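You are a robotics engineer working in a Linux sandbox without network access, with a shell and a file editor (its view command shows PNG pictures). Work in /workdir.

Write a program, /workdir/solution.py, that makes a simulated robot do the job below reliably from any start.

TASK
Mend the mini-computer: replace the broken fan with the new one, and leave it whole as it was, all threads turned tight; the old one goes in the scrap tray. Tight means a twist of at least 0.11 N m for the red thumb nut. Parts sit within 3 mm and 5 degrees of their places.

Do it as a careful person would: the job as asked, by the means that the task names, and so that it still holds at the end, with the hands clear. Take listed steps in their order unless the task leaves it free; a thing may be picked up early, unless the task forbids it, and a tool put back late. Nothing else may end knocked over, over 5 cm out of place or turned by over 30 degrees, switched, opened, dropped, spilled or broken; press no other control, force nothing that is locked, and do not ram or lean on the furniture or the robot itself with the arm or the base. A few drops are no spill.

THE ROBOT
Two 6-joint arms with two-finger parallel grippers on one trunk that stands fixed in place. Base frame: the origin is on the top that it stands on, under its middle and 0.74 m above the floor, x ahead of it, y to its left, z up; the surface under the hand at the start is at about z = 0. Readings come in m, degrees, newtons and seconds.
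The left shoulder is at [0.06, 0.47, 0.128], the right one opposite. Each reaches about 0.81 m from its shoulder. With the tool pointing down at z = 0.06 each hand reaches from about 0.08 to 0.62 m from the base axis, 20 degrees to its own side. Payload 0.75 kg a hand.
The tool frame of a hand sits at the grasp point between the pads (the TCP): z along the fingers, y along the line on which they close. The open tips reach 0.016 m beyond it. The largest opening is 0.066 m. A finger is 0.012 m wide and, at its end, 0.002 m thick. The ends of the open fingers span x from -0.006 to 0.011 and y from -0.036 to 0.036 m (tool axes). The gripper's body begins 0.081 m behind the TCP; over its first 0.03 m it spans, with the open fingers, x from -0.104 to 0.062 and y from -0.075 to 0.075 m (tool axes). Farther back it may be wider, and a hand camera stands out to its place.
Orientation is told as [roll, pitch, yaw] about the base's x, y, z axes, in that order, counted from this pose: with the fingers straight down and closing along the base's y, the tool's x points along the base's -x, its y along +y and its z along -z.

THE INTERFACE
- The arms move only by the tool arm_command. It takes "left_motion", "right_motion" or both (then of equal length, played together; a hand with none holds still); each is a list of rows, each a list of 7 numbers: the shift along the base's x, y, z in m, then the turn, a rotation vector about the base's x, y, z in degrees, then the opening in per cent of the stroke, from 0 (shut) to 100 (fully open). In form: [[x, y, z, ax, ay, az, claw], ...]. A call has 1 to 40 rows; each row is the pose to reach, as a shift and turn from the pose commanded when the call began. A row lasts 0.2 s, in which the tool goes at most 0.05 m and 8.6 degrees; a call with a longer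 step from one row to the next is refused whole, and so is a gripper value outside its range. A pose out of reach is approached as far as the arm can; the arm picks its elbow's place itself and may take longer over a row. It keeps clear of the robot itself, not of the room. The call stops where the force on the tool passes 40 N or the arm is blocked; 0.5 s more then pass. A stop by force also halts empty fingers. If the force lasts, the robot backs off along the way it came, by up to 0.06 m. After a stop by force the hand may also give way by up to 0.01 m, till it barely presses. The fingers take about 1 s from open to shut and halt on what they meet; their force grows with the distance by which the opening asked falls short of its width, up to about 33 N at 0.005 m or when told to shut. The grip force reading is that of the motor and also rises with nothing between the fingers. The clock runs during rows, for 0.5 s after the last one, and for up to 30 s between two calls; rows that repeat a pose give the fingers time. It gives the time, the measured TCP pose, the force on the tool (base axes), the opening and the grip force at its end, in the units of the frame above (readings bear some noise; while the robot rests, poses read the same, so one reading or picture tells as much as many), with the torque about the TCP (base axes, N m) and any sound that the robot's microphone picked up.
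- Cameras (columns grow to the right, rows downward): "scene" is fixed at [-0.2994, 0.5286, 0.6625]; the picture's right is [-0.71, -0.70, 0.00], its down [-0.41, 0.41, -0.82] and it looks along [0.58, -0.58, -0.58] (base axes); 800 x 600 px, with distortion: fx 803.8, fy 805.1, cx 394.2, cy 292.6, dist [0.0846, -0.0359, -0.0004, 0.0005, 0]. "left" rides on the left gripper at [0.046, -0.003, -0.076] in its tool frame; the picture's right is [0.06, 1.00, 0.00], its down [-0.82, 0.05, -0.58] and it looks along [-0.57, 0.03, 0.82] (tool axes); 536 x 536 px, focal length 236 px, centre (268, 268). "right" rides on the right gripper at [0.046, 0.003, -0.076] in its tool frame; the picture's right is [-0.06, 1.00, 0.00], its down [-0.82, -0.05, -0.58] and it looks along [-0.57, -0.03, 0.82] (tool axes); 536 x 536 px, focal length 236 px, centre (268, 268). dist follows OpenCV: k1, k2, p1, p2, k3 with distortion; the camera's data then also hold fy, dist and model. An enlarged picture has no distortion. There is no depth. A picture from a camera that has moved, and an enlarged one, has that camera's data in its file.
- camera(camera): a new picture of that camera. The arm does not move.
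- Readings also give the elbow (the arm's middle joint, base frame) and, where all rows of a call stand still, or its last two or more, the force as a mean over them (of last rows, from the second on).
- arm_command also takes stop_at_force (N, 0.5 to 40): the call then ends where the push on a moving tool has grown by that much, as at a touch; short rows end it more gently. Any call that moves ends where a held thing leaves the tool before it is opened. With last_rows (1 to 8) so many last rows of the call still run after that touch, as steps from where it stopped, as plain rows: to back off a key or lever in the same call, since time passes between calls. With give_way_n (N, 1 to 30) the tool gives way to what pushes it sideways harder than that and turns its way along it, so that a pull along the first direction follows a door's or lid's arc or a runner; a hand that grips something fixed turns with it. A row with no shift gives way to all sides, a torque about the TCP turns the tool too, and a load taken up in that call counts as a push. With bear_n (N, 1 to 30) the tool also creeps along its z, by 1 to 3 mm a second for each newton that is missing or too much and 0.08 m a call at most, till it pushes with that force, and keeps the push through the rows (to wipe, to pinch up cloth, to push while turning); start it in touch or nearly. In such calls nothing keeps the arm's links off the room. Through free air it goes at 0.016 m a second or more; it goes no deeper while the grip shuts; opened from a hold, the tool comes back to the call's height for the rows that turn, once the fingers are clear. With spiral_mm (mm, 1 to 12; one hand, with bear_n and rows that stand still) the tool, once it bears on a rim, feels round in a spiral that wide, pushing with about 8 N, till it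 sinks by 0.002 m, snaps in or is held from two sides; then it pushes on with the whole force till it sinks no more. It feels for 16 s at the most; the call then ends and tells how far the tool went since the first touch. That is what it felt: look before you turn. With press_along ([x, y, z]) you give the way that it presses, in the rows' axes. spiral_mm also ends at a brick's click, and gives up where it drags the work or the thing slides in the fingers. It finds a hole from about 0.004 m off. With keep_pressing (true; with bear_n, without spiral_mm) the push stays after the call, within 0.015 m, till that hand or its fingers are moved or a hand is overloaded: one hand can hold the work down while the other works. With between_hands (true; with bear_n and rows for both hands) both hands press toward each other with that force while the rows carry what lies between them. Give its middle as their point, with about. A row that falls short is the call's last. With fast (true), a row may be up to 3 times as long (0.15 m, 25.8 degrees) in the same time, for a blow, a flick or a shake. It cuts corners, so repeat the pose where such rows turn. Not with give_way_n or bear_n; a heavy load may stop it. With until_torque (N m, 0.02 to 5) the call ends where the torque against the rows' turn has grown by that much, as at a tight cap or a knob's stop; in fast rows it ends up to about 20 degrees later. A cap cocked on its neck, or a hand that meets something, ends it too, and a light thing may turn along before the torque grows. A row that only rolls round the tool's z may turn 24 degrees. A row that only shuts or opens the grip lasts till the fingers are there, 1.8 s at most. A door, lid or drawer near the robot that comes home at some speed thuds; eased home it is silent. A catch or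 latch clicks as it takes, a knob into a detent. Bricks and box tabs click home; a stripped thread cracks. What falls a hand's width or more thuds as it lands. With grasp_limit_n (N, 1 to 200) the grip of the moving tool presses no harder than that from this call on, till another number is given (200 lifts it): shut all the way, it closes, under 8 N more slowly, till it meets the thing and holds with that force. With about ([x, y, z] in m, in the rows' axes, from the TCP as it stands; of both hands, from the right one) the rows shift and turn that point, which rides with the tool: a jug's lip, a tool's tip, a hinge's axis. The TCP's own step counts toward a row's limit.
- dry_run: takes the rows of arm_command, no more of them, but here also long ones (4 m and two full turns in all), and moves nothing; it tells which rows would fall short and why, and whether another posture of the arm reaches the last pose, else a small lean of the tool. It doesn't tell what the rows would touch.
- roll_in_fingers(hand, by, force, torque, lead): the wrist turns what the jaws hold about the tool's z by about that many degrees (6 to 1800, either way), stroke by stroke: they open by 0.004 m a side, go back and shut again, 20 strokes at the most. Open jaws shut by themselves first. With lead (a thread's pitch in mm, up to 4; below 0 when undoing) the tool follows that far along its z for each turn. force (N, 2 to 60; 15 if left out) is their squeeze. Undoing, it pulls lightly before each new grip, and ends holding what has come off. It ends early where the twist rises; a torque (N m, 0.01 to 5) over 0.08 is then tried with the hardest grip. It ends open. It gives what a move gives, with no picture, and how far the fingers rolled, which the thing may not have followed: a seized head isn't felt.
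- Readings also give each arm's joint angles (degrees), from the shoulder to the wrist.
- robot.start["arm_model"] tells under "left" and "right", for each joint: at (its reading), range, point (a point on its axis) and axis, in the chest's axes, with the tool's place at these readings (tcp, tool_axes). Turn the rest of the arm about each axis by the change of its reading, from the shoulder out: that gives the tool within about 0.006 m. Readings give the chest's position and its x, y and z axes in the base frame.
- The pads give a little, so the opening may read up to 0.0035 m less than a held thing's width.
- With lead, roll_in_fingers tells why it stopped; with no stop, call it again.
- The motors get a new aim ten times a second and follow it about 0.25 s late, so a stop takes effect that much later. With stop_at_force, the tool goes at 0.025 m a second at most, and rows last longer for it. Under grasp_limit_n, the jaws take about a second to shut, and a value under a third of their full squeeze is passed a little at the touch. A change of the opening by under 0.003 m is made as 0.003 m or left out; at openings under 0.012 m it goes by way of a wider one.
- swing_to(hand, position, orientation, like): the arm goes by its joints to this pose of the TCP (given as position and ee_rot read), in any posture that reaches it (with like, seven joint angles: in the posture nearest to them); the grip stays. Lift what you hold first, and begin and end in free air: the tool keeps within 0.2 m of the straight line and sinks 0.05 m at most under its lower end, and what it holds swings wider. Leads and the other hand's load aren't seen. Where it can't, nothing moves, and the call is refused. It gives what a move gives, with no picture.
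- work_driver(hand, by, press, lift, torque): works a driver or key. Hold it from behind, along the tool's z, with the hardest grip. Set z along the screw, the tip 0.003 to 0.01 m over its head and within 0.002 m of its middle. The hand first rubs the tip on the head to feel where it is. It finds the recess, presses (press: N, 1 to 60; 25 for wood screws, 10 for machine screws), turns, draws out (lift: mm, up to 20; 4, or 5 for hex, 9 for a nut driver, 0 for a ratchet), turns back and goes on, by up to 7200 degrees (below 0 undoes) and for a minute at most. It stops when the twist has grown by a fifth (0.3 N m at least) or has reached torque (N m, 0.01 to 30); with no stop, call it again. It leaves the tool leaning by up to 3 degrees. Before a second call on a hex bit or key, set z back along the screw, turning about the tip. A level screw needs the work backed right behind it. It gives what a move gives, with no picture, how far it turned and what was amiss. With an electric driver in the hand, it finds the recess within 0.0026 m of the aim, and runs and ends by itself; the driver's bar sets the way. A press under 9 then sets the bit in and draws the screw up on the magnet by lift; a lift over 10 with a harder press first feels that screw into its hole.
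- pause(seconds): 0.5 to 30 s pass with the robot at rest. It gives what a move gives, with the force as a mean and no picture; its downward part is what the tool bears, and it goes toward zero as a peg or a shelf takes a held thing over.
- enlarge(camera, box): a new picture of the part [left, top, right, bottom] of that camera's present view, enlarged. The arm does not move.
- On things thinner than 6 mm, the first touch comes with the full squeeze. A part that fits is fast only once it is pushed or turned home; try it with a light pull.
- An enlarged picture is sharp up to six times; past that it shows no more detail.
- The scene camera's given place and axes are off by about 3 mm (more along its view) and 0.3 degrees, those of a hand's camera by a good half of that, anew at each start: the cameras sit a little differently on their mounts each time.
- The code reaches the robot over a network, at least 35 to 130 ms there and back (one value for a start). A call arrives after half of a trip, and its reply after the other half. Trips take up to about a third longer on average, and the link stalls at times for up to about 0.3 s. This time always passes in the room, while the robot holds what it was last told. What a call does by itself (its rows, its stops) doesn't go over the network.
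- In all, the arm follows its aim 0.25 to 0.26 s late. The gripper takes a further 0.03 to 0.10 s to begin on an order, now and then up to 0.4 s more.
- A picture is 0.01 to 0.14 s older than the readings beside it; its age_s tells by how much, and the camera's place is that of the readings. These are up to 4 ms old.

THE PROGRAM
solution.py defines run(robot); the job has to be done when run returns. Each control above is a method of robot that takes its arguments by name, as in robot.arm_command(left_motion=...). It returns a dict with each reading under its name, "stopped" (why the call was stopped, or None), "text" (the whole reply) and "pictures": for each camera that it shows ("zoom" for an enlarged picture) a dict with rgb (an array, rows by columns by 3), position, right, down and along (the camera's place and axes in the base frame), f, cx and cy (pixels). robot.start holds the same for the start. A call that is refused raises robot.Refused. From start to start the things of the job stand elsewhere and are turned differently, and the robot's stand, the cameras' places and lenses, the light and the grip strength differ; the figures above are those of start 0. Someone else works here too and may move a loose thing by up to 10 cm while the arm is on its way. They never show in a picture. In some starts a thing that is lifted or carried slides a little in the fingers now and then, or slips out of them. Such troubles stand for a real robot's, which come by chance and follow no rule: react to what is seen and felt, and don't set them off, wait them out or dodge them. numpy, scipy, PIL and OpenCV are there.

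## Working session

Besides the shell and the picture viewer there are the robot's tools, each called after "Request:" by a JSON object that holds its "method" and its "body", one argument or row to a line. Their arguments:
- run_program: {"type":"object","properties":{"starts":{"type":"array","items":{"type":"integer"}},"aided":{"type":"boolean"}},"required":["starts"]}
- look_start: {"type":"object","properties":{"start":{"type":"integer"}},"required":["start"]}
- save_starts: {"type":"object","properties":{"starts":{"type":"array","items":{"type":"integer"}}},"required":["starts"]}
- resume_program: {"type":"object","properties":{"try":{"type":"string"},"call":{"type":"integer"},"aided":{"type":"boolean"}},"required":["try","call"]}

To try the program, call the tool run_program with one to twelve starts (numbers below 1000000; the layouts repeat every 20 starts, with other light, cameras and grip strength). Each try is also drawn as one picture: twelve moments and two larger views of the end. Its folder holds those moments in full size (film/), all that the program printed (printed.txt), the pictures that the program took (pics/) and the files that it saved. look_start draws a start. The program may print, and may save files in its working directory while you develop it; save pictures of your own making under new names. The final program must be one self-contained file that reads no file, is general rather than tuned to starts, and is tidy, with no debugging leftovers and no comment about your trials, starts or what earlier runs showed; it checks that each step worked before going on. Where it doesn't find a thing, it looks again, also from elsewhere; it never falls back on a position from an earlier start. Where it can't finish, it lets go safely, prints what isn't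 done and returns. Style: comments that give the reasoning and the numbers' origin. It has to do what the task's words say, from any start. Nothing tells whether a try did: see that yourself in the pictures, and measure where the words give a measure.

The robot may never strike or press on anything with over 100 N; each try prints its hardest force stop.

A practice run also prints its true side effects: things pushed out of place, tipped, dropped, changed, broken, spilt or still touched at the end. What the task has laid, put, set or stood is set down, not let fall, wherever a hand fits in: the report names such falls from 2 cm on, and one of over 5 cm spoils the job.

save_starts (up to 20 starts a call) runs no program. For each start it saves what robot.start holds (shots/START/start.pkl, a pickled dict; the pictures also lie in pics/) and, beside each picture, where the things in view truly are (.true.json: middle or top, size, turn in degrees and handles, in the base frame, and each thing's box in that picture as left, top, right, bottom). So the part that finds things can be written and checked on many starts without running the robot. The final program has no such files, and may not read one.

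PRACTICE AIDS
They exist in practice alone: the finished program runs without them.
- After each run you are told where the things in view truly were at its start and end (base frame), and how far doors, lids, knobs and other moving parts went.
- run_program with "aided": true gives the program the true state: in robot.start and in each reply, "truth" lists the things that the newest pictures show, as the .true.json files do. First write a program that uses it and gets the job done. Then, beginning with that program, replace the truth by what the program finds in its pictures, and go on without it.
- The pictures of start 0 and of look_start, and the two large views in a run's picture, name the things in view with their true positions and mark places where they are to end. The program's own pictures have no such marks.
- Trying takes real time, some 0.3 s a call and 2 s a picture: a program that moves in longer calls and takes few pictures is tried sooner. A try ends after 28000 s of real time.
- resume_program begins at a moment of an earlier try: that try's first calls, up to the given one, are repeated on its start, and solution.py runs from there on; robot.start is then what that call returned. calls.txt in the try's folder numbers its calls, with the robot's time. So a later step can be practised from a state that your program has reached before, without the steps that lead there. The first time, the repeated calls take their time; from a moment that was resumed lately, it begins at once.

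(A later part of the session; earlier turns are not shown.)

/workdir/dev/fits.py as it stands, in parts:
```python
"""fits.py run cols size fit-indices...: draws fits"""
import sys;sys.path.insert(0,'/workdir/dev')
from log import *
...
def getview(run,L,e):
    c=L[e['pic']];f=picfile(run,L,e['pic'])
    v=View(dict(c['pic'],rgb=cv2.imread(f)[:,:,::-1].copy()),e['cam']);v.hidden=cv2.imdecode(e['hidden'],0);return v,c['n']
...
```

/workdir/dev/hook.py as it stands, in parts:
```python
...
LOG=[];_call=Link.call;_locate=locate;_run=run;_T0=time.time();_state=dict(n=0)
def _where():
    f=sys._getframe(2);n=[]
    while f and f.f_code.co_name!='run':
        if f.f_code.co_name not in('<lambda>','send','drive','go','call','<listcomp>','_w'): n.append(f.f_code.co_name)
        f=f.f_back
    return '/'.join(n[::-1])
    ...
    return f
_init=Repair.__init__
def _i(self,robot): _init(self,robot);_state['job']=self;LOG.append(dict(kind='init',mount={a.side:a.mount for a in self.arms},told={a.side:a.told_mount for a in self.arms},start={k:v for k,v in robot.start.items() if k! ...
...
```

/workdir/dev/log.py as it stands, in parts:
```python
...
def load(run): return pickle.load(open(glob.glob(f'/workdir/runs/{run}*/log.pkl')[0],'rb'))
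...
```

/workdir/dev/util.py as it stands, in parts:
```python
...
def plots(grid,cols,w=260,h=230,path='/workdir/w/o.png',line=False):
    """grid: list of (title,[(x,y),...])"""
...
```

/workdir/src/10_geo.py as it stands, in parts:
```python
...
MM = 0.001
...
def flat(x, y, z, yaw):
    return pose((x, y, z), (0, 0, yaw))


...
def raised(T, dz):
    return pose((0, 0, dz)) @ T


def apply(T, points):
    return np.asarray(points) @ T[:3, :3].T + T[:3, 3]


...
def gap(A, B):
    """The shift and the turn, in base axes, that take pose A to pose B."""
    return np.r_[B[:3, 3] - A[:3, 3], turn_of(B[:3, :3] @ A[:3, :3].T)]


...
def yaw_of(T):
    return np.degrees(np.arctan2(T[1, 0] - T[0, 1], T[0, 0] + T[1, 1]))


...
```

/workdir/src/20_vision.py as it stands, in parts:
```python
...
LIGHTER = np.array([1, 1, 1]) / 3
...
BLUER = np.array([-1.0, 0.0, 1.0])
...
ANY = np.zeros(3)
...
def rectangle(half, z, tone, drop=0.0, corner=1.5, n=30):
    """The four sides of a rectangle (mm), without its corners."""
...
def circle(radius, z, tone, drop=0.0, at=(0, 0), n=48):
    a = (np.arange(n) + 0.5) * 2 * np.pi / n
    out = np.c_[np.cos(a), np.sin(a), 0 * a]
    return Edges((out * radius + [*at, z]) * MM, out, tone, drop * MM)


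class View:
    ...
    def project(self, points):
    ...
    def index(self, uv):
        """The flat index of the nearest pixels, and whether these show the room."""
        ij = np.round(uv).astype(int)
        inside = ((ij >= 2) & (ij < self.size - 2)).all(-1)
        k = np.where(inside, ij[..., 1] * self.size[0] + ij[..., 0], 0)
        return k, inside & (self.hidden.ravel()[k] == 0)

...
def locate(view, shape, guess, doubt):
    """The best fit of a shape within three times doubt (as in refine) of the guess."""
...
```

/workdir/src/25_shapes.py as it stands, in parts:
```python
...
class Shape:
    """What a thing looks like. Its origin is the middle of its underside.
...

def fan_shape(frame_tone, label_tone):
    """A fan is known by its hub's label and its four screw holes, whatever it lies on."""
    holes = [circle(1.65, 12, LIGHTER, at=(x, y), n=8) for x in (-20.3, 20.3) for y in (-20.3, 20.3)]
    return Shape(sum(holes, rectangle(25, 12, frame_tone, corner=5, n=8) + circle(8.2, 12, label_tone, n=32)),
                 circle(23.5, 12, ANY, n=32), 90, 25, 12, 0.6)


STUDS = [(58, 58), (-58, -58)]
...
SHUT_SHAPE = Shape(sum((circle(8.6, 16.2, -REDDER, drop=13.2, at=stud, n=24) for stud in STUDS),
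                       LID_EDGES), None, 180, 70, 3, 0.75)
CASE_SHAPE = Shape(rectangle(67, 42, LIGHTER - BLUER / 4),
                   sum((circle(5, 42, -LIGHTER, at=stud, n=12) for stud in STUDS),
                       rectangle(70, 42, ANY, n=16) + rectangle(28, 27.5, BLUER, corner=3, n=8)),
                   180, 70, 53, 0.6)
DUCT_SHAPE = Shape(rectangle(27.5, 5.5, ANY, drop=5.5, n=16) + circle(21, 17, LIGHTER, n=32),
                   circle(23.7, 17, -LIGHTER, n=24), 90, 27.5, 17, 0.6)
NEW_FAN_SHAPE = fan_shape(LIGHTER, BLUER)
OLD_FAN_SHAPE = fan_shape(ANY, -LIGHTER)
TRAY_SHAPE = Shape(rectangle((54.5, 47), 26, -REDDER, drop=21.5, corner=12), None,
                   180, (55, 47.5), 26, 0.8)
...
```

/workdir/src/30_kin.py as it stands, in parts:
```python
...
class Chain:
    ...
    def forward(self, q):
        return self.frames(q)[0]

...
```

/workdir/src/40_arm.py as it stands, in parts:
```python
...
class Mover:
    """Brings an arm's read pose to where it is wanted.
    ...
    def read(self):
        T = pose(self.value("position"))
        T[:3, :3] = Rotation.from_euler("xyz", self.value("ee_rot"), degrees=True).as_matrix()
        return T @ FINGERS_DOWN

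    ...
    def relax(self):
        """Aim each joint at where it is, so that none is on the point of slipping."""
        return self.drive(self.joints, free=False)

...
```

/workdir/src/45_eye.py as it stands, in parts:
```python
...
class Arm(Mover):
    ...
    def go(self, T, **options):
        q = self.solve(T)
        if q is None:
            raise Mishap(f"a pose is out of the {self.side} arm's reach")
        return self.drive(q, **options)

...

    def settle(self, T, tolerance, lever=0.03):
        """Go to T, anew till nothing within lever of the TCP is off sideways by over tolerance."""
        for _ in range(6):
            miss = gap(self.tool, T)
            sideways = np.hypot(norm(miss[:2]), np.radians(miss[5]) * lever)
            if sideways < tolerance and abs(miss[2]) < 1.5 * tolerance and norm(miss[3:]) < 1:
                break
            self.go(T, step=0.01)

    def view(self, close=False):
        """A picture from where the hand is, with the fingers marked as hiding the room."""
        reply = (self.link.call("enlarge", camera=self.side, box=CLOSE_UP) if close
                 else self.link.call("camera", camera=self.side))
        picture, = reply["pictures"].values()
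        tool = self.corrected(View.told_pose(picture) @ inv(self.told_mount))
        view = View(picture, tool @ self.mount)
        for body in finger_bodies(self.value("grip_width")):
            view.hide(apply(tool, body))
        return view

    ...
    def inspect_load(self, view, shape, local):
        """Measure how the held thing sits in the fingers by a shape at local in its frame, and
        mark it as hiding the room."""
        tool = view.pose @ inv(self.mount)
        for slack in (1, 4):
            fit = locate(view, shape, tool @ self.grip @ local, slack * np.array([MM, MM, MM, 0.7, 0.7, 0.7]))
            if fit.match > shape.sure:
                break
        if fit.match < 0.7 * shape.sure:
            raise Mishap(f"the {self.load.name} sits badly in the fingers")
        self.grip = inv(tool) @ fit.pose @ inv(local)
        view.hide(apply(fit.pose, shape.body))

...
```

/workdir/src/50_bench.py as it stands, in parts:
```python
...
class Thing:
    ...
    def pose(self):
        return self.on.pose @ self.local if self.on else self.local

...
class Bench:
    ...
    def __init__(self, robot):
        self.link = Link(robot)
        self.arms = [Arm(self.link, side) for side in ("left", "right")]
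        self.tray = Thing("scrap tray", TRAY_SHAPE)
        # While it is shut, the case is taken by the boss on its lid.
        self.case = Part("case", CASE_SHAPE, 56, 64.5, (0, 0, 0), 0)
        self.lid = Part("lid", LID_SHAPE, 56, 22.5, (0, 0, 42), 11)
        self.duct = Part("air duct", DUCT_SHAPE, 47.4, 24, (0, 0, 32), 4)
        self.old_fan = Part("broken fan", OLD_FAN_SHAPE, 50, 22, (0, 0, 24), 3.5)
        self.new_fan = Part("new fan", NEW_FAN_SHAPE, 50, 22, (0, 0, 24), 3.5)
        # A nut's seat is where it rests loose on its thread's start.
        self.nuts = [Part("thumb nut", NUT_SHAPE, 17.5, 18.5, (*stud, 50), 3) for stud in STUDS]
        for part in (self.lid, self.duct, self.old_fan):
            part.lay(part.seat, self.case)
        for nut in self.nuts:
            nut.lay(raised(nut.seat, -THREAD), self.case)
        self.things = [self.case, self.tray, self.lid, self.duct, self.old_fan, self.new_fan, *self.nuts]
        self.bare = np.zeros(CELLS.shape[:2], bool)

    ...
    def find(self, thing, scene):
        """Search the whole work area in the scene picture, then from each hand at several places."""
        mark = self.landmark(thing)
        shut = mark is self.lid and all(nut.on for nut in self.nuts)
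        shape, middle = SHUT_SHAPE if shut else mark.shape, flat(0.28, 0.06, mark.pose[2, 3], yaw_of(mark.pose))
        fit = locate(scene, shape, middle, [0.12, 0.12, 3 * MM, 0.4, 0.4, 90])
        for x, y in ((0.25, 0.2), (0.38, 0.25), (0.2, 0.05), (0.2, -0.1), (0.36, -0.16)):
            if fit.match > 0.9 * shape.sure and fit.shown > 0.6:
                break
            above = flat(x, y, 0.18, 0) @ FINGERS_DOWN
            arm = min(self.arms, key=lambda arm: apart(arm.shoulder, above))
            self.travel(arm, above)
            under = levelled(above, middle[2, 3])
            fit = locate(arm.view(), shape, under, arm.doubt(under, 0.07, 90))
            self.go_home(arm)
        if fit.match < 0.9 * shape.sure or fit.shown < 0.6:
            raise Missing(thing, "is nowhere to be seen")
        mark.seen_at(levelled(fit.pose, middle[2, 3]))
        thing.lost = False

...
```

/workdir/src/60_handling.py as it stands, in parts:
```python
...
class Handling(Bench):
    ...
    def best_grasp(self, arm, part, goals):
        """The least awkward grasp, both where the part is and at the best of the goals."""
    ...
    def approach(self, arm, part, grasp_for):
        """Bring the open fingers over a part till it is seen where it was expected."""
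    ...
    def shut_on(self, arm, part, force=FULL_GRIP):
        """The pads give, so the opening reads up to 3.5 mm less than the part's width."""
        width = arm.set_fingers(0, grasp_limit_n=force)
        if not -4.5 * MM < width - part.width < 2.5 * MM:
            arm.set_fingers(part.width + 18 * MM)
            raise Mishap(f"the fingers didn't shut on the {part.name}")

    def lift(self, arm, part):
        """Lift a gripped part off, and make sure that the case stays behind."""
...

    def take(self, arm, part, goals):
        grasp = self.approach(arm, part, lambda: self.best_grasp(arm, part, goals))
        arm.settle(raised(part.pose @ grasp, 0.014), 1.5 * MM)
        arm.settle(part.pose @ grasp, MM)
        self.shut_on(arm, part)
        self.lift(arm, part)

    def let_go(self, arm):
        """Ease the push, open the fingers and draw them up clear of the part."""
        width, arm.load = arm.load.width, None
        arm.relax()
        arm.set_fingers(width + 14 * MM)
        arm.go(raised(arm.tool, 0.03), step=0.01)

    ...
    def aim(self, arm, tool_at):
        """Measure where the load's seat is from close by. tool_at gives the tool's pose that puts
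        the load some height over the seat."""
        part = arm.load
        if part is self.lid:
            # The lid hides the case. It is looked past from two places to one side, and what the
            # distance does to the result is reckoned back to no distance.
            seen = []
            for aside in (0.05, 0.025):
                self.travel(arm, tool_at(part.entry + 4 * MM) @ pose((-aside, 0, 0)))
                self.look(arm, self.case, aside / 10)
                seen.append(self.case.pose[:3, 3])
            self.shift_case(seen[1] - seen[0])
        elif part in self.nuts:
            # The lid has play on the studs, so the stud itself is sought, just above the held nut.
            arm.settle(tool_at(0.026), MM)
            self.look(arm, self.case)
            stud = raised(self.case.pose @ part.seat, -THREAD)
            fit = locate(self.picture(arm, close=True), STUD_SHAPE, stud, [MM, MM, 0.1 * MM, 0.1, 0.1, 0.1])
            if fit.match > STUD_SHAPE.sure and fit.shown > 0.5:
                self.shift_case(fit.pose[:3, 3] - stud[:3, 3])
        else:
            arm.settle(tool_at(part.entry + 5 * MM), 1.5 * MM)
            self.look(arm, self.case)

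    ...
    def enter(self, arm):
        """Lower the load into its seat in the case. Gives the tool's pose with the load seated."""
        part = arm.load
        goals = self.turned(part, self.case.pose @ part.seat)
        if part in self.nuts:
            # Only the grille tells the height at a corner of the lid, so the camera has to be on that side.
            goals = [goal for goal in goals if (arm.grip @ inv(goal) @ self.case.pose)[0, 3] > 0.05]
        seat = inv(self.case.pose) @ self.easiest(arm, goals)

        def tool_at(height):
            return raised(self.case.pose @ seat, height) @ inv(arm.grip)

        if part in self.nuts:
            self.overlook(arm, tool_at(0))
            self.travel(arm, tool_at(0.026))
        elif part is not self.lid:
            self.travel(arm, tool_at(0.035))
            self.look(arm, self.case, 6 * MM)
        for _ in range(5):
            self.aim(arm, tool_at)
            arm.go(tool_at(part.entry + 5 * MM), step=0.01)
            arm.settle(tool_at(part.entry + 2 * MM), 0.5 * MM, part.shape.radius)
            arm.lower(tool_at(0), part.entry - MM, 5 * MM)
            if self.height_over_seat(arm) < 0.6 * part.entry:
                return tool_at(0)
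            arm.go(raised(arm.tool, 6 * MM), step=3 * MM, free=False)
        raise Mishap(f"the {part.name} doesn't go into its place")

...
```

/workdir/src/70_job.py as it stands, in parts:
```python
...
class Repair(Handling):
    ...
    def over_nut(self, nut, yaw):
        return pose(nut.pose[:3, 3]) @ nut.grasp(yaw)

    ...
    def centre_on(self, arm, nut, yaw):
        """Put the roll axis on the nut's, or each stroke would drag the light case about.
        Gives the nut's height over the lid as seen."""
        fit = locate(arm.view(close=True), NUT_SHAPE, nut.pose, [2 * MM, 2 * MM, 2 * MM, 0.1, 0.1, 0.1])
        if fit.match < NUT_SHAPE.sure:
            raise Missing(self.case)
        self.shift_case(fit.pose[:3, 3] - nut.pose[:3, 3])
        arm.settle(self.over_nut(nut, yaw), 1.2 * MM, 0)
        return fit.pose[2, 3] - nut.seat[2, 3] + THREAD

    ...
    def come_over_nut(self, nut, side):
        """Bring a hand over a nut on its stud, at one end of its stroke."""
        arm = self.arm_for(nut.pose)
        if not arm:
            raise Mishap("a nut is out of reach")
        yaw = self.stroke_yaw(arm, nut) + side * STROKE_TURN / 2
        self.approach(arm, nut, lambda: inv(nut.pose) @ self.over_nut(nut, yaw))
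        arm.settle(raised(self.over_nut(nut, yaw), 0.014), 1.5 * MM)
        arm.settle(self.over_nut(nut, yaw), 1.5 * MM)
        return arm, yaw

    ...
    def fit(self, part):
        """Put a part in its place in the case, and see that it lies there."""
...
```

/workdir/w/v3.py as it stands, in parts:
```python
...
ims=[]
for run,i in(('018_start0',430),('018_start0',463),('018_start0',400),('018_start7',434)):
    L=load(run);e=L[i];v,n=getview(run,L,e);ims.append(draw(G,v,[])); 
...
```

View /workdir/w/o.png

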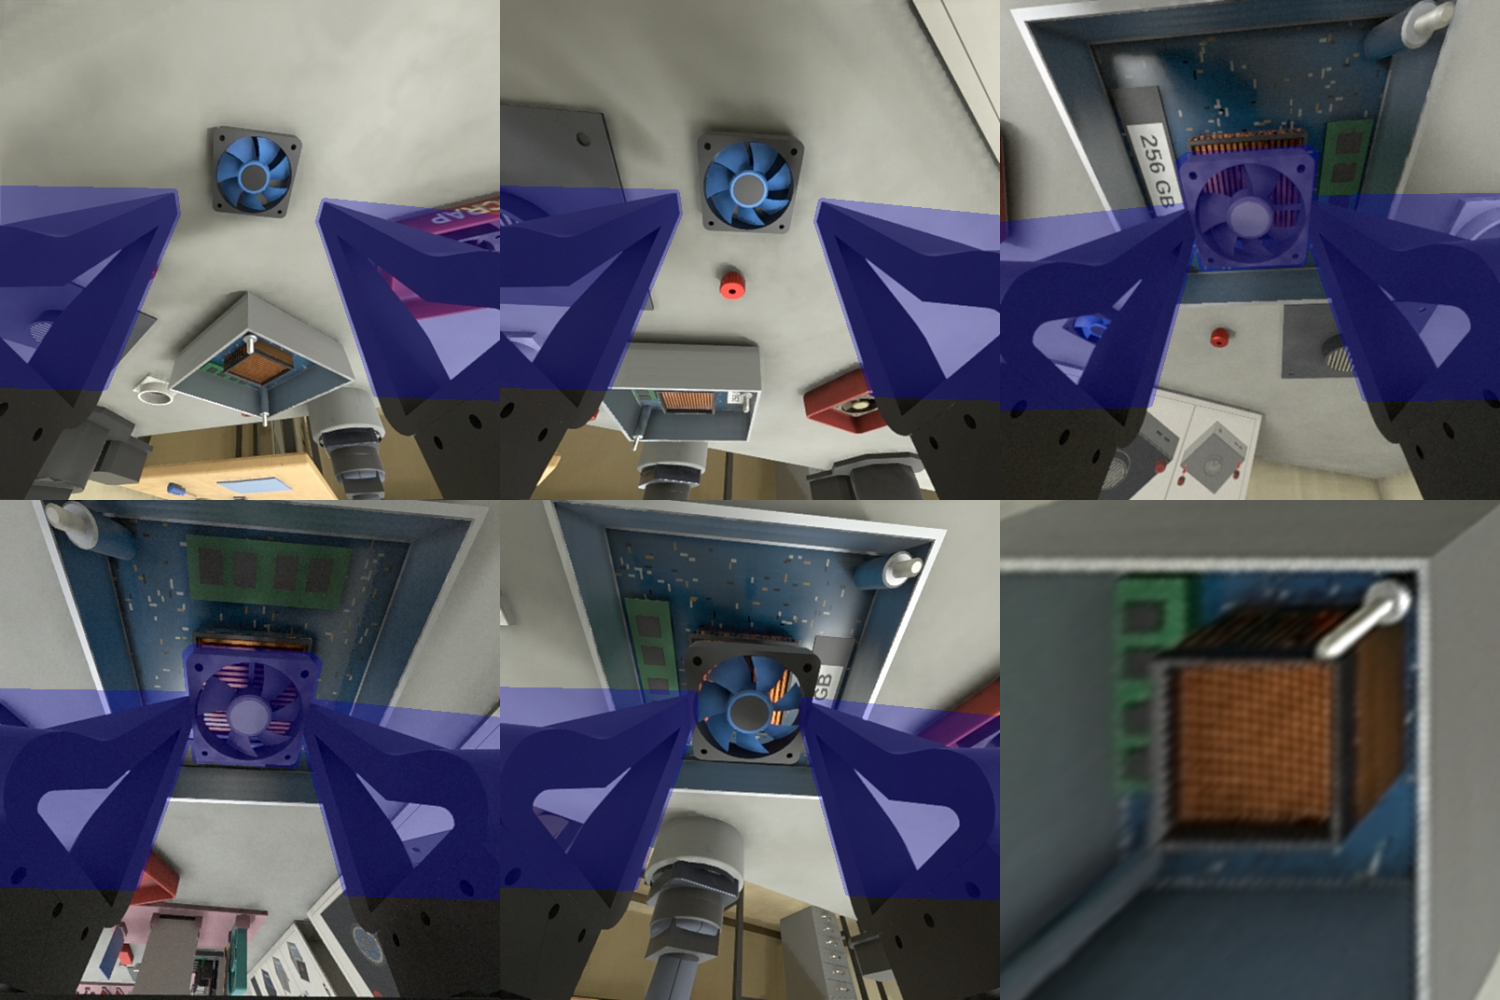

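```bash
cd /workdir; cat > w/dim.py <<'E'
import sys;sys.path.insert(0,'/workdir/dev')
from fits import *
def profile(shape,groups,runs,where=''):
    acc={k:[] for k in groups};d=np.arange(-3,3.01,.1)
    for run in runs:
        L=load(run)
        for e in L:
            if e['kind']=='fit' and e['shape']==shape and where in e['where'] and 'find' not in e['where'] and e['shown']>.4:
                v,n=getview(run,L,e);f=locate(v,G[shape],e['guess'],e['doubt']);T=f.pose
                if f.match<.55 or norm(T[:3,3]-v.pose[:3,3])>.2: continue
                for k,E in groups.items():
                    p=E.point[:,None]+d[:,None]*1e-3*E.out[:,None];uv=v.project(apply(T,p)).astype(np.float32);ok=v.index(uv)[1].all(1)
                    pr=np.log(cv2.remap(v.data['rgb'].astype(np.float32)+12,uv,None,cv2.INTER_CUBIC))[ok]
                    acc[k]+=list(norm(np.gradient(pr,axis=1),axis=-1))
    return [(shape[:4]+' '+k,[(d,np.median(a,axis=0))]) for k,a in acc.items()]
R=['018_start0','018_start5','018_start7']
g=profile('CASE_SHAPE',{'68':rectangle(68,42,ANY),'boss5':circle(5,42,ANY,at=(58,58))+circle(5,42,ANY,at=(-58,-58))},R)
g+=profile('NEW_FAN_SHAPE',{'25':rectangle(25,12,ANY,corner=5),'8.2':circle(8.2,12,ANY),'23.5':circle(23.5,12,ANY)},R)
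g+=profile('OLD_FAN_SHAPE',{'25':rectangle(25,12,ANY,corner=5),'8.2':circle(8.2,12,ANY),'23.5':circle(23.5,12,ANY)},R)
g+=profile('DUCT_SHAPE',{'27.5':rectangle(27.5,5.5,ANY),'22':circle(22,17,ANY)},R)
plots(g,5,w=300,h=200,line=True)
E
python3 w/dim.py
```

```text
/workdir/w/dim.py:13: RuntimeWarning: divide by zero encountered in log
  pr=np.log(cv2.remap(v.data['rgb'].astype(np.float32)+12,uv,None,cv2.INTER_CUBIC))[ok]
/workdir/w/dim.py:13: RuntimeWarning: invalid value encountered in log
  pr=np.log(cv2.remap(v.data['rgb'].astype(np.float32)+12,uv,None,cv2.INTER_CUBIC))[ok]
```

View /workdir/w/o.png

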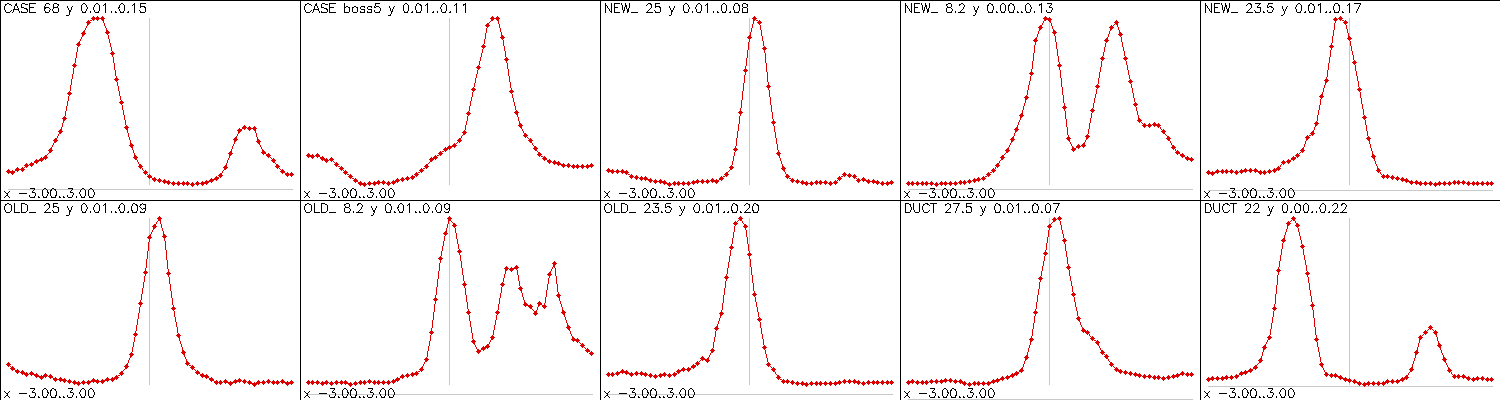

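```bash
cd /workdir; python3 - <<'E'
s=open('src/25_shapes.py').read()
s=s.replace('''def fan_shape(frame_tone, label_tone):''','''def fan_shape(label_tone):''')
s=s.replace('''rectangle(25, 12, frame_tone, corner=5, n=8) + circle(8.2, 12, label_tone, n=32)),
                 circle(23.5, 12, ANY, n=32), 90, 25, 12, 0.6)''','''rectangle(25, 12, ANY, corner=5, n=8) + circle(8.2, 12, label_tone, n=32)),
                 circle(23.4, 12, ANY, n=32), 90, 25, 12, 0.55)''')
s=s.replace('''NEW_FAN_SHAPE = fan_shape(LIGHTER, BLUER)
OLD_FAN_SHAPE = fan_shape(ANY, -LIGHTER)
''','''NEW_FAN_SHAPE, OLD_FAN_SHAPE = fan_shape(BLUER), fan_shape(-LIGHTER)
# From afar the holes don't show, but the new fan's blue blades do.
FAN_EDGES = rectangle(25, 12, LIGHTER, drop=12, corner=5, n=16)
FAR_NEW_FAN_SHAPE = Shape(FAN_EDGES + circle(8.2, 12, BLUER, n=24), circle(23.4, 12, ANY, n=24), 90, 25, 12, 0.6)
FAR_OLD_FAN_SHAPE = Shape(FAN_EDGES + circle(8.2, 12, -LIGHTER, n=24), circle(23.4, 12, ANY, n=24), 90, 25, 12, 0.6)
''')
s=s.replace('''                   sum((circle(5, 42, -LIGHTER, at=stud, n=12) for stud in STUDS),
                       rectangle(70, 42, ANY, n=16) + rectangle(28, 27.5, BLUER, corner=3, n=8)),
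                   180, 70, 53, 0.6)''','''                   sum((circle(5.9, 42, -LIGHTER, at=stud, n=16) for stud in STUDS), rectangle(70, 42, ANY, n=16)),
                   180, 70, 53, 0.65)''')
s=s.replace("circle(23.7, 17, -LIGHTER, n=24), 90, 27.5, 17, 0.6)","circle(23.7, 17, -LIGHTER, n=24), 90, 27.5, 17, 0.55)")
open('src/25_shapes.py','w').write(s)
s=open('src/50_bench.py').read()
s=s.replace('''        shut = mark is self.lid and all(nut.on for nut in self.nuts)
        shape, middle = SHUT_SHAPE if shut else mark.shape, flat(0.28, 0.06, mark.pose[2, 3], yaw_of(mark.pose))
''','''        shape = {self.new_fan: FAR_NEW_FAN_SHAPE, self.old_fan: FAR_OLD_FAN_SHAPE}.get(mark, mark.shape)
        if mark is self.lid and all(nut.on for nut in self.nuts):
            shape = SHUT_SHAPE
        middle = flat(0.28, 0.06, mark.pose[2, 3], yaw_of(mark.pose))
''')
s=s.replace("OLD_FAN_SHAPE, 50, 22,","OLD_FAN_SHAPE, 50, 23,").replace("NEW_FAN_SHAPE, 50, 22,","NEW_FAN_SHAPE, 50, 23,")
open('src/50_bench.py','w').write(s)
s=open('src/45_eye.py').read()
old=s[s.index("    def settle("):s.index("    def view(")]
new='''    def settle(self, T, tolerance, lever=0.03, height=MM):
        """Go to T, anew till nothing within lever of the TCP is off sideways by over tolerance.
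        Each try comes from above, so that the joints' friction acts the same way each time."""
        for _ in range(6):
            miss = gap(self.tool, T)
            sideways = np.hypot(norm(miss[:2]), np.radians(miss[5]) * lever)
            if sideways < tolerance and abs(miss[2]) < height and norm(miss[3:]) < 1.2:
                break
            if miss[2] > -4 * MM:
                self.go(raised(T, 6 * MM), step=0.01)
            self.go(T, step=0.01)

'''
s=s.replace(old,new)
s=s.replace("if fit.match < 0.7 * shape.sure:","if fit.match < 0.9 * shape.sure:")
open('src/45_eye.py','w').write(s)
s=open('src/60_handling.py').read()
old=s[s.index("    def take("):s.index("    def let_go")]
new='''    def take(self, arm, part, goals):
        grasp = self.approach(arm, part, lambda: self.best_grasp(arm, part, goals))
        arm.settle(raised(part.pose @ grasp, 0.014), 2 * MM, height=3 * MM)
        arm.settle(part.pose @ grasp, 2 * MM)
        arm.relax()
        self.shut_on(arm, part)
        self.lift(arm, part)

'''
s=s.replace(old,new)
s=s.replace("arm.settle(tool_at(0.026), MM)","arm.settle(tool_at(0.026), 1.5 * MM, height=2 * MM)").replace("arm.settle(tool_at(part.entry + 5 * MM), 1.5 * MM)","arm.settle(tool_at(part.entry + 6 * MM), 2 * MM, height=2 * MM)")
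s=s.replace('''            arm.go(tool_at(part.entry + 5 * MM), step=0.01)
            arm.settle(tool_at(part.entry + 2 * MM), 0.5 * MM, part.shape.radius)''','''            arm.go(tool_at(part.entry + 8 * MM), step=0.01)
            arm.settle(tool_at(part.entry + 2 * MM), 0.6 * MM, part.shape.radius, 1.5 * MM)''')
open('src/60_handling.py','w').write(s)
s=open('src/70_job.py').read()
s=s.replace("arm.settle(self.over_nut(nut, yaw), 1.2 * MM, 0)","arm.settle(self.over_nut(nut, yaw), 1.2 * MM, 0, 1.8 * MM)")
s=s.replace('''        arm.settle(raised(self.over_nut(nut, yaw), 0.014), 1.5 * MM)
        arm.settle(self.over_nut(nut, yaw), 1.5 * MM)
''','''        arm.settle(raised(self.over_nut(nut, yaw), 0.014), 2 * MM, height=3 * MM)
        arm.go(self.over_nut(nut, yaw), step=0.01)
''')
open('src/70_job.py','w').write(s)
s=open('dev/hook.py').read()
s=s.replace("_init=Repair","""_drive=Mover.drive
def _w(self,q,*a,**k):
    q0,lag=self.joints,self.lag.copy();r=_drive(self,q,*a,**k)
    LOG.append(dict(kind='drive',side=self.side,where=_where(),q0=q0,q=q,q1=self.joints,lag=lag,T0=self.chain.forward(q0),T=self.chain.forward(q),T1=self.read,free=k.get('free',True)));return r
Mover.drive=_w
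_init=Repair""",1)
open('dev/hook.py','w').write(s)
E
python3 dev/build.py dev/hook.py;python3 dev/bench.py CASE 018 -k=1 -g=16 -q=1; python3 dev/bench.py NEW_FAN 018 -k=1
```

```text
1475 lines
018_start0 #400 an/fetch/take/lift m0.65-> 0.73 0.72 s0.49 err [0. 0.] dz -3.8 0.4s
018_start0 #418 _fan/set_down/look m0.00-> 0.00 0.00 s0.00 err [ 0.  12.4] dz 0.0 0.2s
018_start5 #360 take/approach/look m0.57-> 0.73 0.73 s0.73 err [0. 0.] dz -0.1 0.3s
018_start5 #382 take/approach/look m0.58-> 0.72 0.72 s0.70 err [0. 0.] dz 0.4 0.4s
018_start7 #451 etch/set_down/look m0.00-> 0.00 0.00 s0.00 err [ 0. 11.] dz 0.0 0.2s
23 pictures, bad 2 by group [100, 95, 98, 96, 89, 93, 100, 95, 74, 62, 74, 52, 71, 26]
018_start0 #431 take/approach/look m0.68-> 0.66 0.65 s1.00 err [0. 0.] dz 0.2 0.4s
018_start0 #434 take/approach/look m0.78-> 0.73 0.77 s1.00 err [0.1 0. ] dz 0.4 0.2s
018_start0 #441 cture/inspect_load m0.75-> 0.73 0.74 s0.89 err [0. 0.] dz 0.0 0.2s
018_start0 #446 cture/inspect_load m0.21-> 0.77 0.77 s0.89 err [0.  0.1] dz -0.1 0.2s
018_start0 #453 cture/inspect_load m0.77-> 0.79 0.79 s0.89 err [0.  0.1] dz -0.1 0.2s
018_start0 #464 over/set_down/look m0.43-> 0.73 0.73 s1.00 err [0. 0.] dz -0.5 0.4s
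6 pictures, bad 0 by group [83, 86, 97, 100, 37, 2, 8, 52, 77, 83, 87, 91, 71, 93, 95, 92]
```

Request:
{"method": "run_program", "body": {
  "starts": [5,0,7,3],
  "aided": true
}}

```text
start 5: the program ran to its end; ended at 608 s after 561 calls; force stops 0; side effects: mini lid is still touched; picture: runs/019_start5/film.png
truly, at the start (base frame, m): mini-computer middle [0.245, 0.173, 0.027], turned -89.0 degrees; air duct middle [0.245, 0.173, 0.041], turned -89.0 degrees; computer lid middle [0.245, 0.173, 0.051], turned -89.0 degrees; new fan middle [0.38, 0.227, 0.006], turned -65.0 degrees; red thumb nut middle [0.186, 0.23, 0.052], turned -89.0 degrees; red thumb nut middle [0.304, 0.116, 0.052], turned -89.0 degrees; broken fan middle [0.245, 0.173, 0.03], turned -89.0 degrees; scrap tray top [0.187, -0.014, 0.004], turned 42.0 degrees; server frame middle [0.33, -0.405, 0.068], turned -90.0 degrees; vented panel middle [0.399, -0.615, 0.064], turned -90.0 degrees; front panel middle [0.362, -0.615, 0.064], turned -90.0 degrees; panel holder middle [0.418, -0.615, 0.014], turned -90.0 degrees; server leaflet middle [0.594, -0.345, 0.133], turned -90.0 degrees; hard drive middle [0.305, -0.266, 0.058], turned -90.0 degrees; dust screen middle [0.405, -0.247, 0.056], turned -90.0 degrees; hard drive middle [0.305, -0.222, 0.058], turned -90.0 degrees
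truly, at the end (base frame, m): mini-computer middle [0.245, 0.174, 0.027], turned -90.0 degrees; air duct middle [0.245, 0.173, 0.041], turned -90.0 degrees; computer lid middle [0.296, 0.426, 0.242], turned -47.0 degrees; new fan middle [0.245, 0.174, 0.03], turned 0.0 degrees; red thumb nut middle [0.097, 0.22, 0.007], turned -79.0 degrees; red thumb nut middle [0.374, 0.109, 0.007], turned 157.0 degrees; broken fan middle [0.187, -0.014, 0.01], turned 131.0 degrees; scrap tray top [0.187, -0.014, 0.004], turned 42.0 degrees; server frame middle [0.33, -0.405, 0.068], turned -90.0 degrees; hard drive middle [0.305, -0.266, 0.058], turned -90.0 degrees; drive comb middle [0.2, -0.375, 0.008], turned -90.0 degrees; hard drive middle [0.305, -0.222, 0.058], turned -90.0 degrees; front panel middle [0.362, -0.615, 0.064], turned -90.0 degrees; dust screen middle [0.405, -0.247, 0.056], turned -90.0 degrees; vented panel middle [0.399, -0.615, 0.064], turned -90.0 degrees; hard drive middle [0.305, -0.178, 0.058], turned -90.0 degrees
new fan [ 0.14 -0.2  -0.64 -0.31  0.85 -0.34]
air duct [ 0.13 -0.62 -0.45  0.58  0.14 -0.2 ]
While putting on the lid: the case isn't where it was.
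While putting on the lid: the case isn't where it was.
Not done: putting on the lid, screwing on the first nut, screwing on the second nut, putting the case back.
real 762 s, fits 69 s

start 0: the program ran to its end; ended at 734 s after 587 calls; force stops 0; side effects: mini lid is still touched; picture: runs/019_start0/film.png
truly, at the start (base frame, m): mini-computer middle [0.187, 0.07, 0.027], turned -62.0 degrees; air duct middle [0.187, 0.07, 0.041], turned -62.0 degrees; computer lid middle [0.187, 0.07, 0.051], turned -62.0 degrees; new fan middle [0.384, 0.017, 0.006], turned 65.0 degrees; red thumb nut middle [0.109, 0.094, 0.052], turned -62.0 degrees; red thumb nut middle [0.265, 0.045, 0.052], turned -62.0 degrees; broken fan middle [0.187, 0.07, 0.03], turned -62.0 degrees; scrap tray top [0.27, -0.114, 0.004], turned 88.0 degrees; hard drive middle [0.355, -0.234, 0.058], turned -90.0 degrees; scrap tray middle [0.27, -0.114, 0.013], turned 88.0 degrees; hard drive middle [0.355, -0.278, 0.058], turned -90.0 degrees; server fan middle [0.455, -0.253, 0.048], turned -90.0 degrees; hard drive middle [0.355, -0.322, 0.058], turned -90.0 degrees; controller card middle [0.261, -0.3, 0.037], turned -90.0 degrees; repair leaflet middle [0.59, 0.056, 0.133], turned -92.0 degrees; drive holder middle [0.367, -0.3, 0.012], turned -90.0 degrees
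truly, at the end (base frame, m): mini-computer middle [0.186, 0.075, 0.027], turned -60.0 degrees; air duct middle [0.186, 0.075, 0.041], turned -60.0 degrees; computer lid middle [0.297, 0.424, 0.237], turned -43.0 degrees; new fan middle [0.186, 0.075, 0.03], turned -60.0 degrees; red thumb nut middle [0.031, 0.146, 0.007], turned -145.0 degrees; red thumb nut middle [0.34, 0.126, 0.007], turned -120.0 degrees; broken fan middle [0.271, -0.112, 0.01], turned -2.0 degrees; scrap tray top [0.27, -0.114, 0.004], turned 88.0 degrees; hard drive middle [0.355, -0.366, 0.058], turned -90.0 degrees; hard drive middle [0.355, -0.322, 0.058], turned -90.0 degrees; controller card middle [0.261, -0.3, 0.037], turned -90.0 degrees; hard drive middle [0.355, -0.278, 0.058], turned -90.0 degrees; drive comb middle [0.25, -0.475, 0.008], turned -90.0 degrees; server frame middle [0.38, -0.505, 0.068], turned -90.0 degrees; dust screen middle [0.455, -0.347, 0.056], turned -90.0 degrees; hard drive middle [0.355, -0.234, 0.058], turned -90.0 degrees
While pressing in the new fan: the new fan keeps out of the left hand's way.
new fan [-0.21 -0.11  1.43 -0.36  1.47 -0.28]
While putting back the air duct: the case isn't where it was.
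air duct [-0.99  0.28 -0.04  0.   -0.18  0.34]
While putting on the lid: the case isn't where it was.
While putting on the lid: the case isn't where it was.
Not done: putting on the lid, screwing on the first nut, screwing on the second nut, putting the case back.
real 891 s, fits 85 s

start 7: the program ran to its end; ended at 665 s after 567 calls; force stops 0; side effects: mini lid is still touched; picture: runs/019_start7/film.png
truly, at the start (base frame, m): mini-computer middle [0.392, 0.151, 0.027], turned -82.0 degrees; air duct middle [0.392, 0.151, 0.041], turned -82.0 degrees; computer lid middle [0.392, 0.151, 0.051], turned -82.0 degrees; new fan middle [0.22, 0.07, 0.006], turned -144.0 degrees; red thumb nut middle [0.327, 0.2, 0.052], turned -82.0 degrees; red thumb nut middle [0.458, 0.102, 0.052], turned -82.0 degrees; broken fan middle [0.392, 0.151, 0.03], turned -82.0 degrees; scrap tray top [0.286, -0.106, 0.004], turned 31.0 degrees; scrap tray middle [0.286, -0.106, 0.013], turned 31.0 degrees; hard drive middle [0.355, -0.234, 0.058], turned -90.0 degrees; hard drive middle [0.355, -0.278, 0.058], turned -90.0 degrees; server fan middle [0.455, -0.253, 0.048], turned -90.0 degrees; hard drive middle [0.355, -0.322, 0.058], turned -90.0 degrees; controller card middle [0.261, -0.3, 0.037], turned -90.0 degrees; drive holder middle [0.367, -0.3, 0.012], turned -90.0 degrees; repair leaflet middle [0.65, 0.019, 0.133], turned -90.0 degrees
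truly, at the end (base frame, m): mini-computer middle [0.39, 0.153, 0.027], turned -83.0 degrees; air duct middle [0.39, 0.152, 0.041], turned -83.0 degrees; computer lid middle [0.291, 0.418, 0.241], turned -44.0 degrees; new fan middle [0.39, 0.153, 0.03], turned 97.0 degrees; red thumb nut middle [0.237, 0.202, 0.007], turned -143.0 degrees; red thumb nut middle [0.509, 0.304, 0.007], turned -23.0 degrees; broken fan middle [0.287, -0.104, 0.01], turned -148.0 degrees; scrap tray top [0.286, -0.105, 0.004], turned 31.0 degrees; hard drive middle [0.355, -0.366, 0.058], turned -90.0 degrees; hard drive middle [0.355, -0.322, 0.058], turned -90.0 degrees; controller card middle [0.261, -0.3, 0.037], turned -90.0 degrees; hard drive middle [0.355, -0.278, 0.058], turned -90.0 degrees; drive comb middle [0.25, -0.475, 0.008], turned -90.0 degrees; server frame middle [0.38, -0.505, 0.068], turned -90.0 degrees; dust screen middle [0.455, -0.347, 0.056], turned -90.0 degrees; hard drive middle [0.355, -0.234, 0.058], turned -90.0 degrees
new fan [-0.56  0.59  1.73  2.18 -0.22  0.09]
air duct [ 0.82 -0.2  -0.24 -0.33 -0.37  0.35]
While putting on the lid: the case isn't where it was.
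While putting on the lid: the case isn't where it was.
Not done: putting on the lid, screwing on the first nut, screwing on the second nut, putting the case back.
real 820 s, fits 70 s

start 3: the program ran to its end; ended at 108 s after 78 calls; force stops 0; side effects: none; picture: runs/019_start3/film.png
truly, at the start (base frame, m): mini-computer middle [0.41, 0.174, 0.027], turned -42.0 degrees; air duct middle [0.41, 0.174, 0.041], turned -42.0 degrees; computer lid middle [0.41, 0.174, 0.051], turned -42.0 degrees; new fan middle [0.249, 0.113, 0.006], turned 17.0 degrees; red thumb nut middle [0.328, 0.169, 0.052], turned -42.0 degrees; red thumb nut middle [0.492, 0.179, 0.052], turned -42.0 degrees; broken fan middle [0.41, 0.174, 0.03], turned -42.0 degrees; scrap tray top [0.339, -0.113, 0.004], turned 31.0 degrees; scrap tray middle [0.339, -0.113, 0.013], turned 31.0 degrees; hard drive middle [0.355, -0.234, 0.058], turned -90.0 degrees; hard drive middle [0.355, -0.278, 0.058], turned -90.0 degrees; server fan middle [0.455, -0.253, 0.048], turned -90.0 degrees; hard drive middle [0.355, -0.322, 0.058], turned -90.0 degrees; controller card middle [0.261, -0.3, 0.037], turned -90.0 degrees; repair leaflet middle [0.633, 0.028, 0.133], turned -90.0 degrees; drive holder middle [0.368, -0.3, 0.012], turned -90.0 degrees
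truly, at the end (base frame, m): mini-computer middle [0.41, 0.174, 0.027], turned -42.0 degrees; air duct middle [0.41, 0.174, 0.041], turned -42.0 degrees; computer lid middle [0.41, 0.174, 0.051], turned -42.0 degrees; new fan middle [0.249, 0.113, 0.006], turned 17.0 degrees; red thumb nut middle [0.328, 0.169, 0.052], turned -42.0 degrees; red thumb nut middle [0.492, 0.179, 0.052], turned -42.0 degrees; broken fan middle [0.41, 0.174, 0.03], turned -42.0 degrees; scrap tray top [0.339, -0.113, 0.004], turned 31.0 degrees; hard drive middle [0.355, -0.366, 0.058], turned -90.0 degrees; hard drive middle [0.355, -0.322, 0.058], turned -90.0 degrees; drive comb middle [0.25, -0.475, 0.008], turned -90.0 degrees; controller card middle [0.261, -0.3, 0.037], turned -90.0 degrees; server frame middle [0.38, -0.505, 0.068], turned -90.0 degrees; hard drive middle [0.355, -0.278, 0.058], turned -90.0 degrees; dust screen middle [0.455, -0.347, 0.056], turned -90.0 degrees; hard drive middle [0.355, -0.234, 0.058], turned -90.0 degrees
While undoing the first nut: the thumb nut keeps out of the left hand's way.
While undoing the first nut: the thumb nut keeps out of the left hand's way.
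Not done: undoing the first nut, undoing the second nut, taking off the lid, taking out the air duct, scrapping the broken fan, pressing in the new fan, putting back the air duct, putting on the lid, screwing on the first nut, screwing on the second nut, putting the case back.
real 135 s, fits 41 s
```

```bash
cd /workdir; python3 dev/log.py 019_start3 13 45 -f | cut -c1-140; for s in 0 5 7; do python3 dev/log.py 019_start$s 330 -b | tr '\n' ';' | sed 's/ t[0-9]* / /g' | cut -c1-1000; echo; done
```

```text
   17 fit#29 nut/approach/overlook/look LID (409.1 184.4 41.1 y-39.0 t2.5) d [-7.1, 10.8, -0.9, 2.1, 1.4, 2.7] m0.88 s0.86
   20 fit#35 ome_over_nut/approach/look NUT (494.0 182.9 46.8 y-39.0 t0.0) d [0.5, -6.1, 1.8, -0.0, 0.0, -0.0] m0.71 s1.00
   23 fit#41 nut/approach/overlook/look LID (412.3 180.7 42.3 y-39.0 t0.1) d [-0.1, 6.3, 0.3, 0.1, -0.1, 0.0] m0.89 s0.84
   26 fit#47 ome_over_nut/approach/look NUT (493.8 182.8 45.0 y-39.0 t0.0) d [0.1, -6.2, 0.0, 0.0, 0.0, -0.0] m0.76 s1.00
   29 fit#53 nut/approach/overlook/look LID (411.8 180.3 42.0 y-39.0 t0.0) d [-0.4, 6.0, 0.0, 0.0, -0.0, 0.0] m0.87 s0.85
   32 fit#59 ome_over_nut/approach/look NUT (494.1 183.1 45.2 y-39.0 t0.0) d [0.7, -5.7, 0.2, 0.0, 0.0, -0.0] m0.72 s1.00
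   35 fit#65 nut/approach/overlook/look LID (412.0 180.4 41.7 y-39.0 t0.0) d [-0.5, 5.9, -0.3, -0.0, -0.0, -0.0] m0.88 s0.87
   38 fit#71 ome_over_nut/approach/look NUT (494.0 183.1 45.1 y-39.0 t0.0) d [0.5, -6.0, 0.1, 0.0, 0.0, -0.0] m0.69 s1.00
   38 MISHAP unscrew/come_over_nut/approach ("the thumb nut keeps out of the left hand's way",)
330 put_aside/set_down;335 put_aside/find_room;340 put_aside/take;353 put_aside/set_down;367 scrap_old_fan/fetch;385 scrap_old_fan/travel;388 scrap_old_fan/look;389 scrap_old_fan/set_down;400 fit/fetch;   410 MISHAP fit/fetch/take/approach ("the new fan keeps out of the left hand's way",);411 recover/_s;418 fit/fetch;431 fit/enter;446 fit;450 fit/let_go;453 fit/look;454 fit/fetch;471 fit/enter;   478 MISHAP fit/enter/aim/look/__init__ ("the case isn't where it was",);479 recover/set_down;492 recover/_s;497 fit/fetch;510 fit/enter;524 fit/let_go;527 fit/look;528 fit/fetch;541 fit/enter;   544 MISHAP fit/enter/aim/look/__init__ ("the case isn't where it was",);545 recover/set_down;559 recover/_s;564 fit/fetch;581 fit/enter;   584 MISHAP fit/enter/aim/look/__init__ ("the case isn't where it was",);585 go_home/travel;

330 unscrew/set_down;335 put_aside/find_room;341 put_aside/take;354 put_aside/set_down;369 put_aside/find_room;374 put_aside/take;387 put_aside/set_down;401 scrap_old_fan/fetch;414 scrap_old_fan/travel;417 scrap_old_fan/look;418 scrap_old_fan/set_down;428 fit/fetch;442 fit/enter;459 fit;461 fit/let_go;464 fit/look;465 fit/fetch;480 fit/enter;504 fit/let_go;507 fit/look;508 fit/fetch;521 fit/enter;   524 MISHAP fit/enter/aim/look/__init__ ("the case isn't where it was",);525 recover/set_down;537 recover/_s;542 fit/fetch;555 fit/enter;   558 MISHAP fit/enter/aim/look/__init__ ("the case isn't where it was",);559 go_home/travel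;

330 put_aside/set_down;342 put_aside/find_room;347 put_aside/take;360 put_aside/set_down;373 scrap_old_fan/fetch;422 scrap_old_fan/travel;424 scrap_old_fan/look;425 scrap_old_fan/set_down;435 fit/fetch;452 fit/enter;473 fit;477 fit/let_go;480 fit/look;481 fit/fetch;495 fit/enter;507 fit/let_go;510 fit/look;511 fit/fetch;524 fit/enter;   527 MISHAP fit/enter/aim/look/__init__ ("the case isn't where it was",);528 recover/set_down;543 recover/_s;548 fit/fetch;561 fit/enter;   564 MISHAP fit/enter/aim/look/__init__ ("the case isn't where it was",);565 go_home/travel;
```

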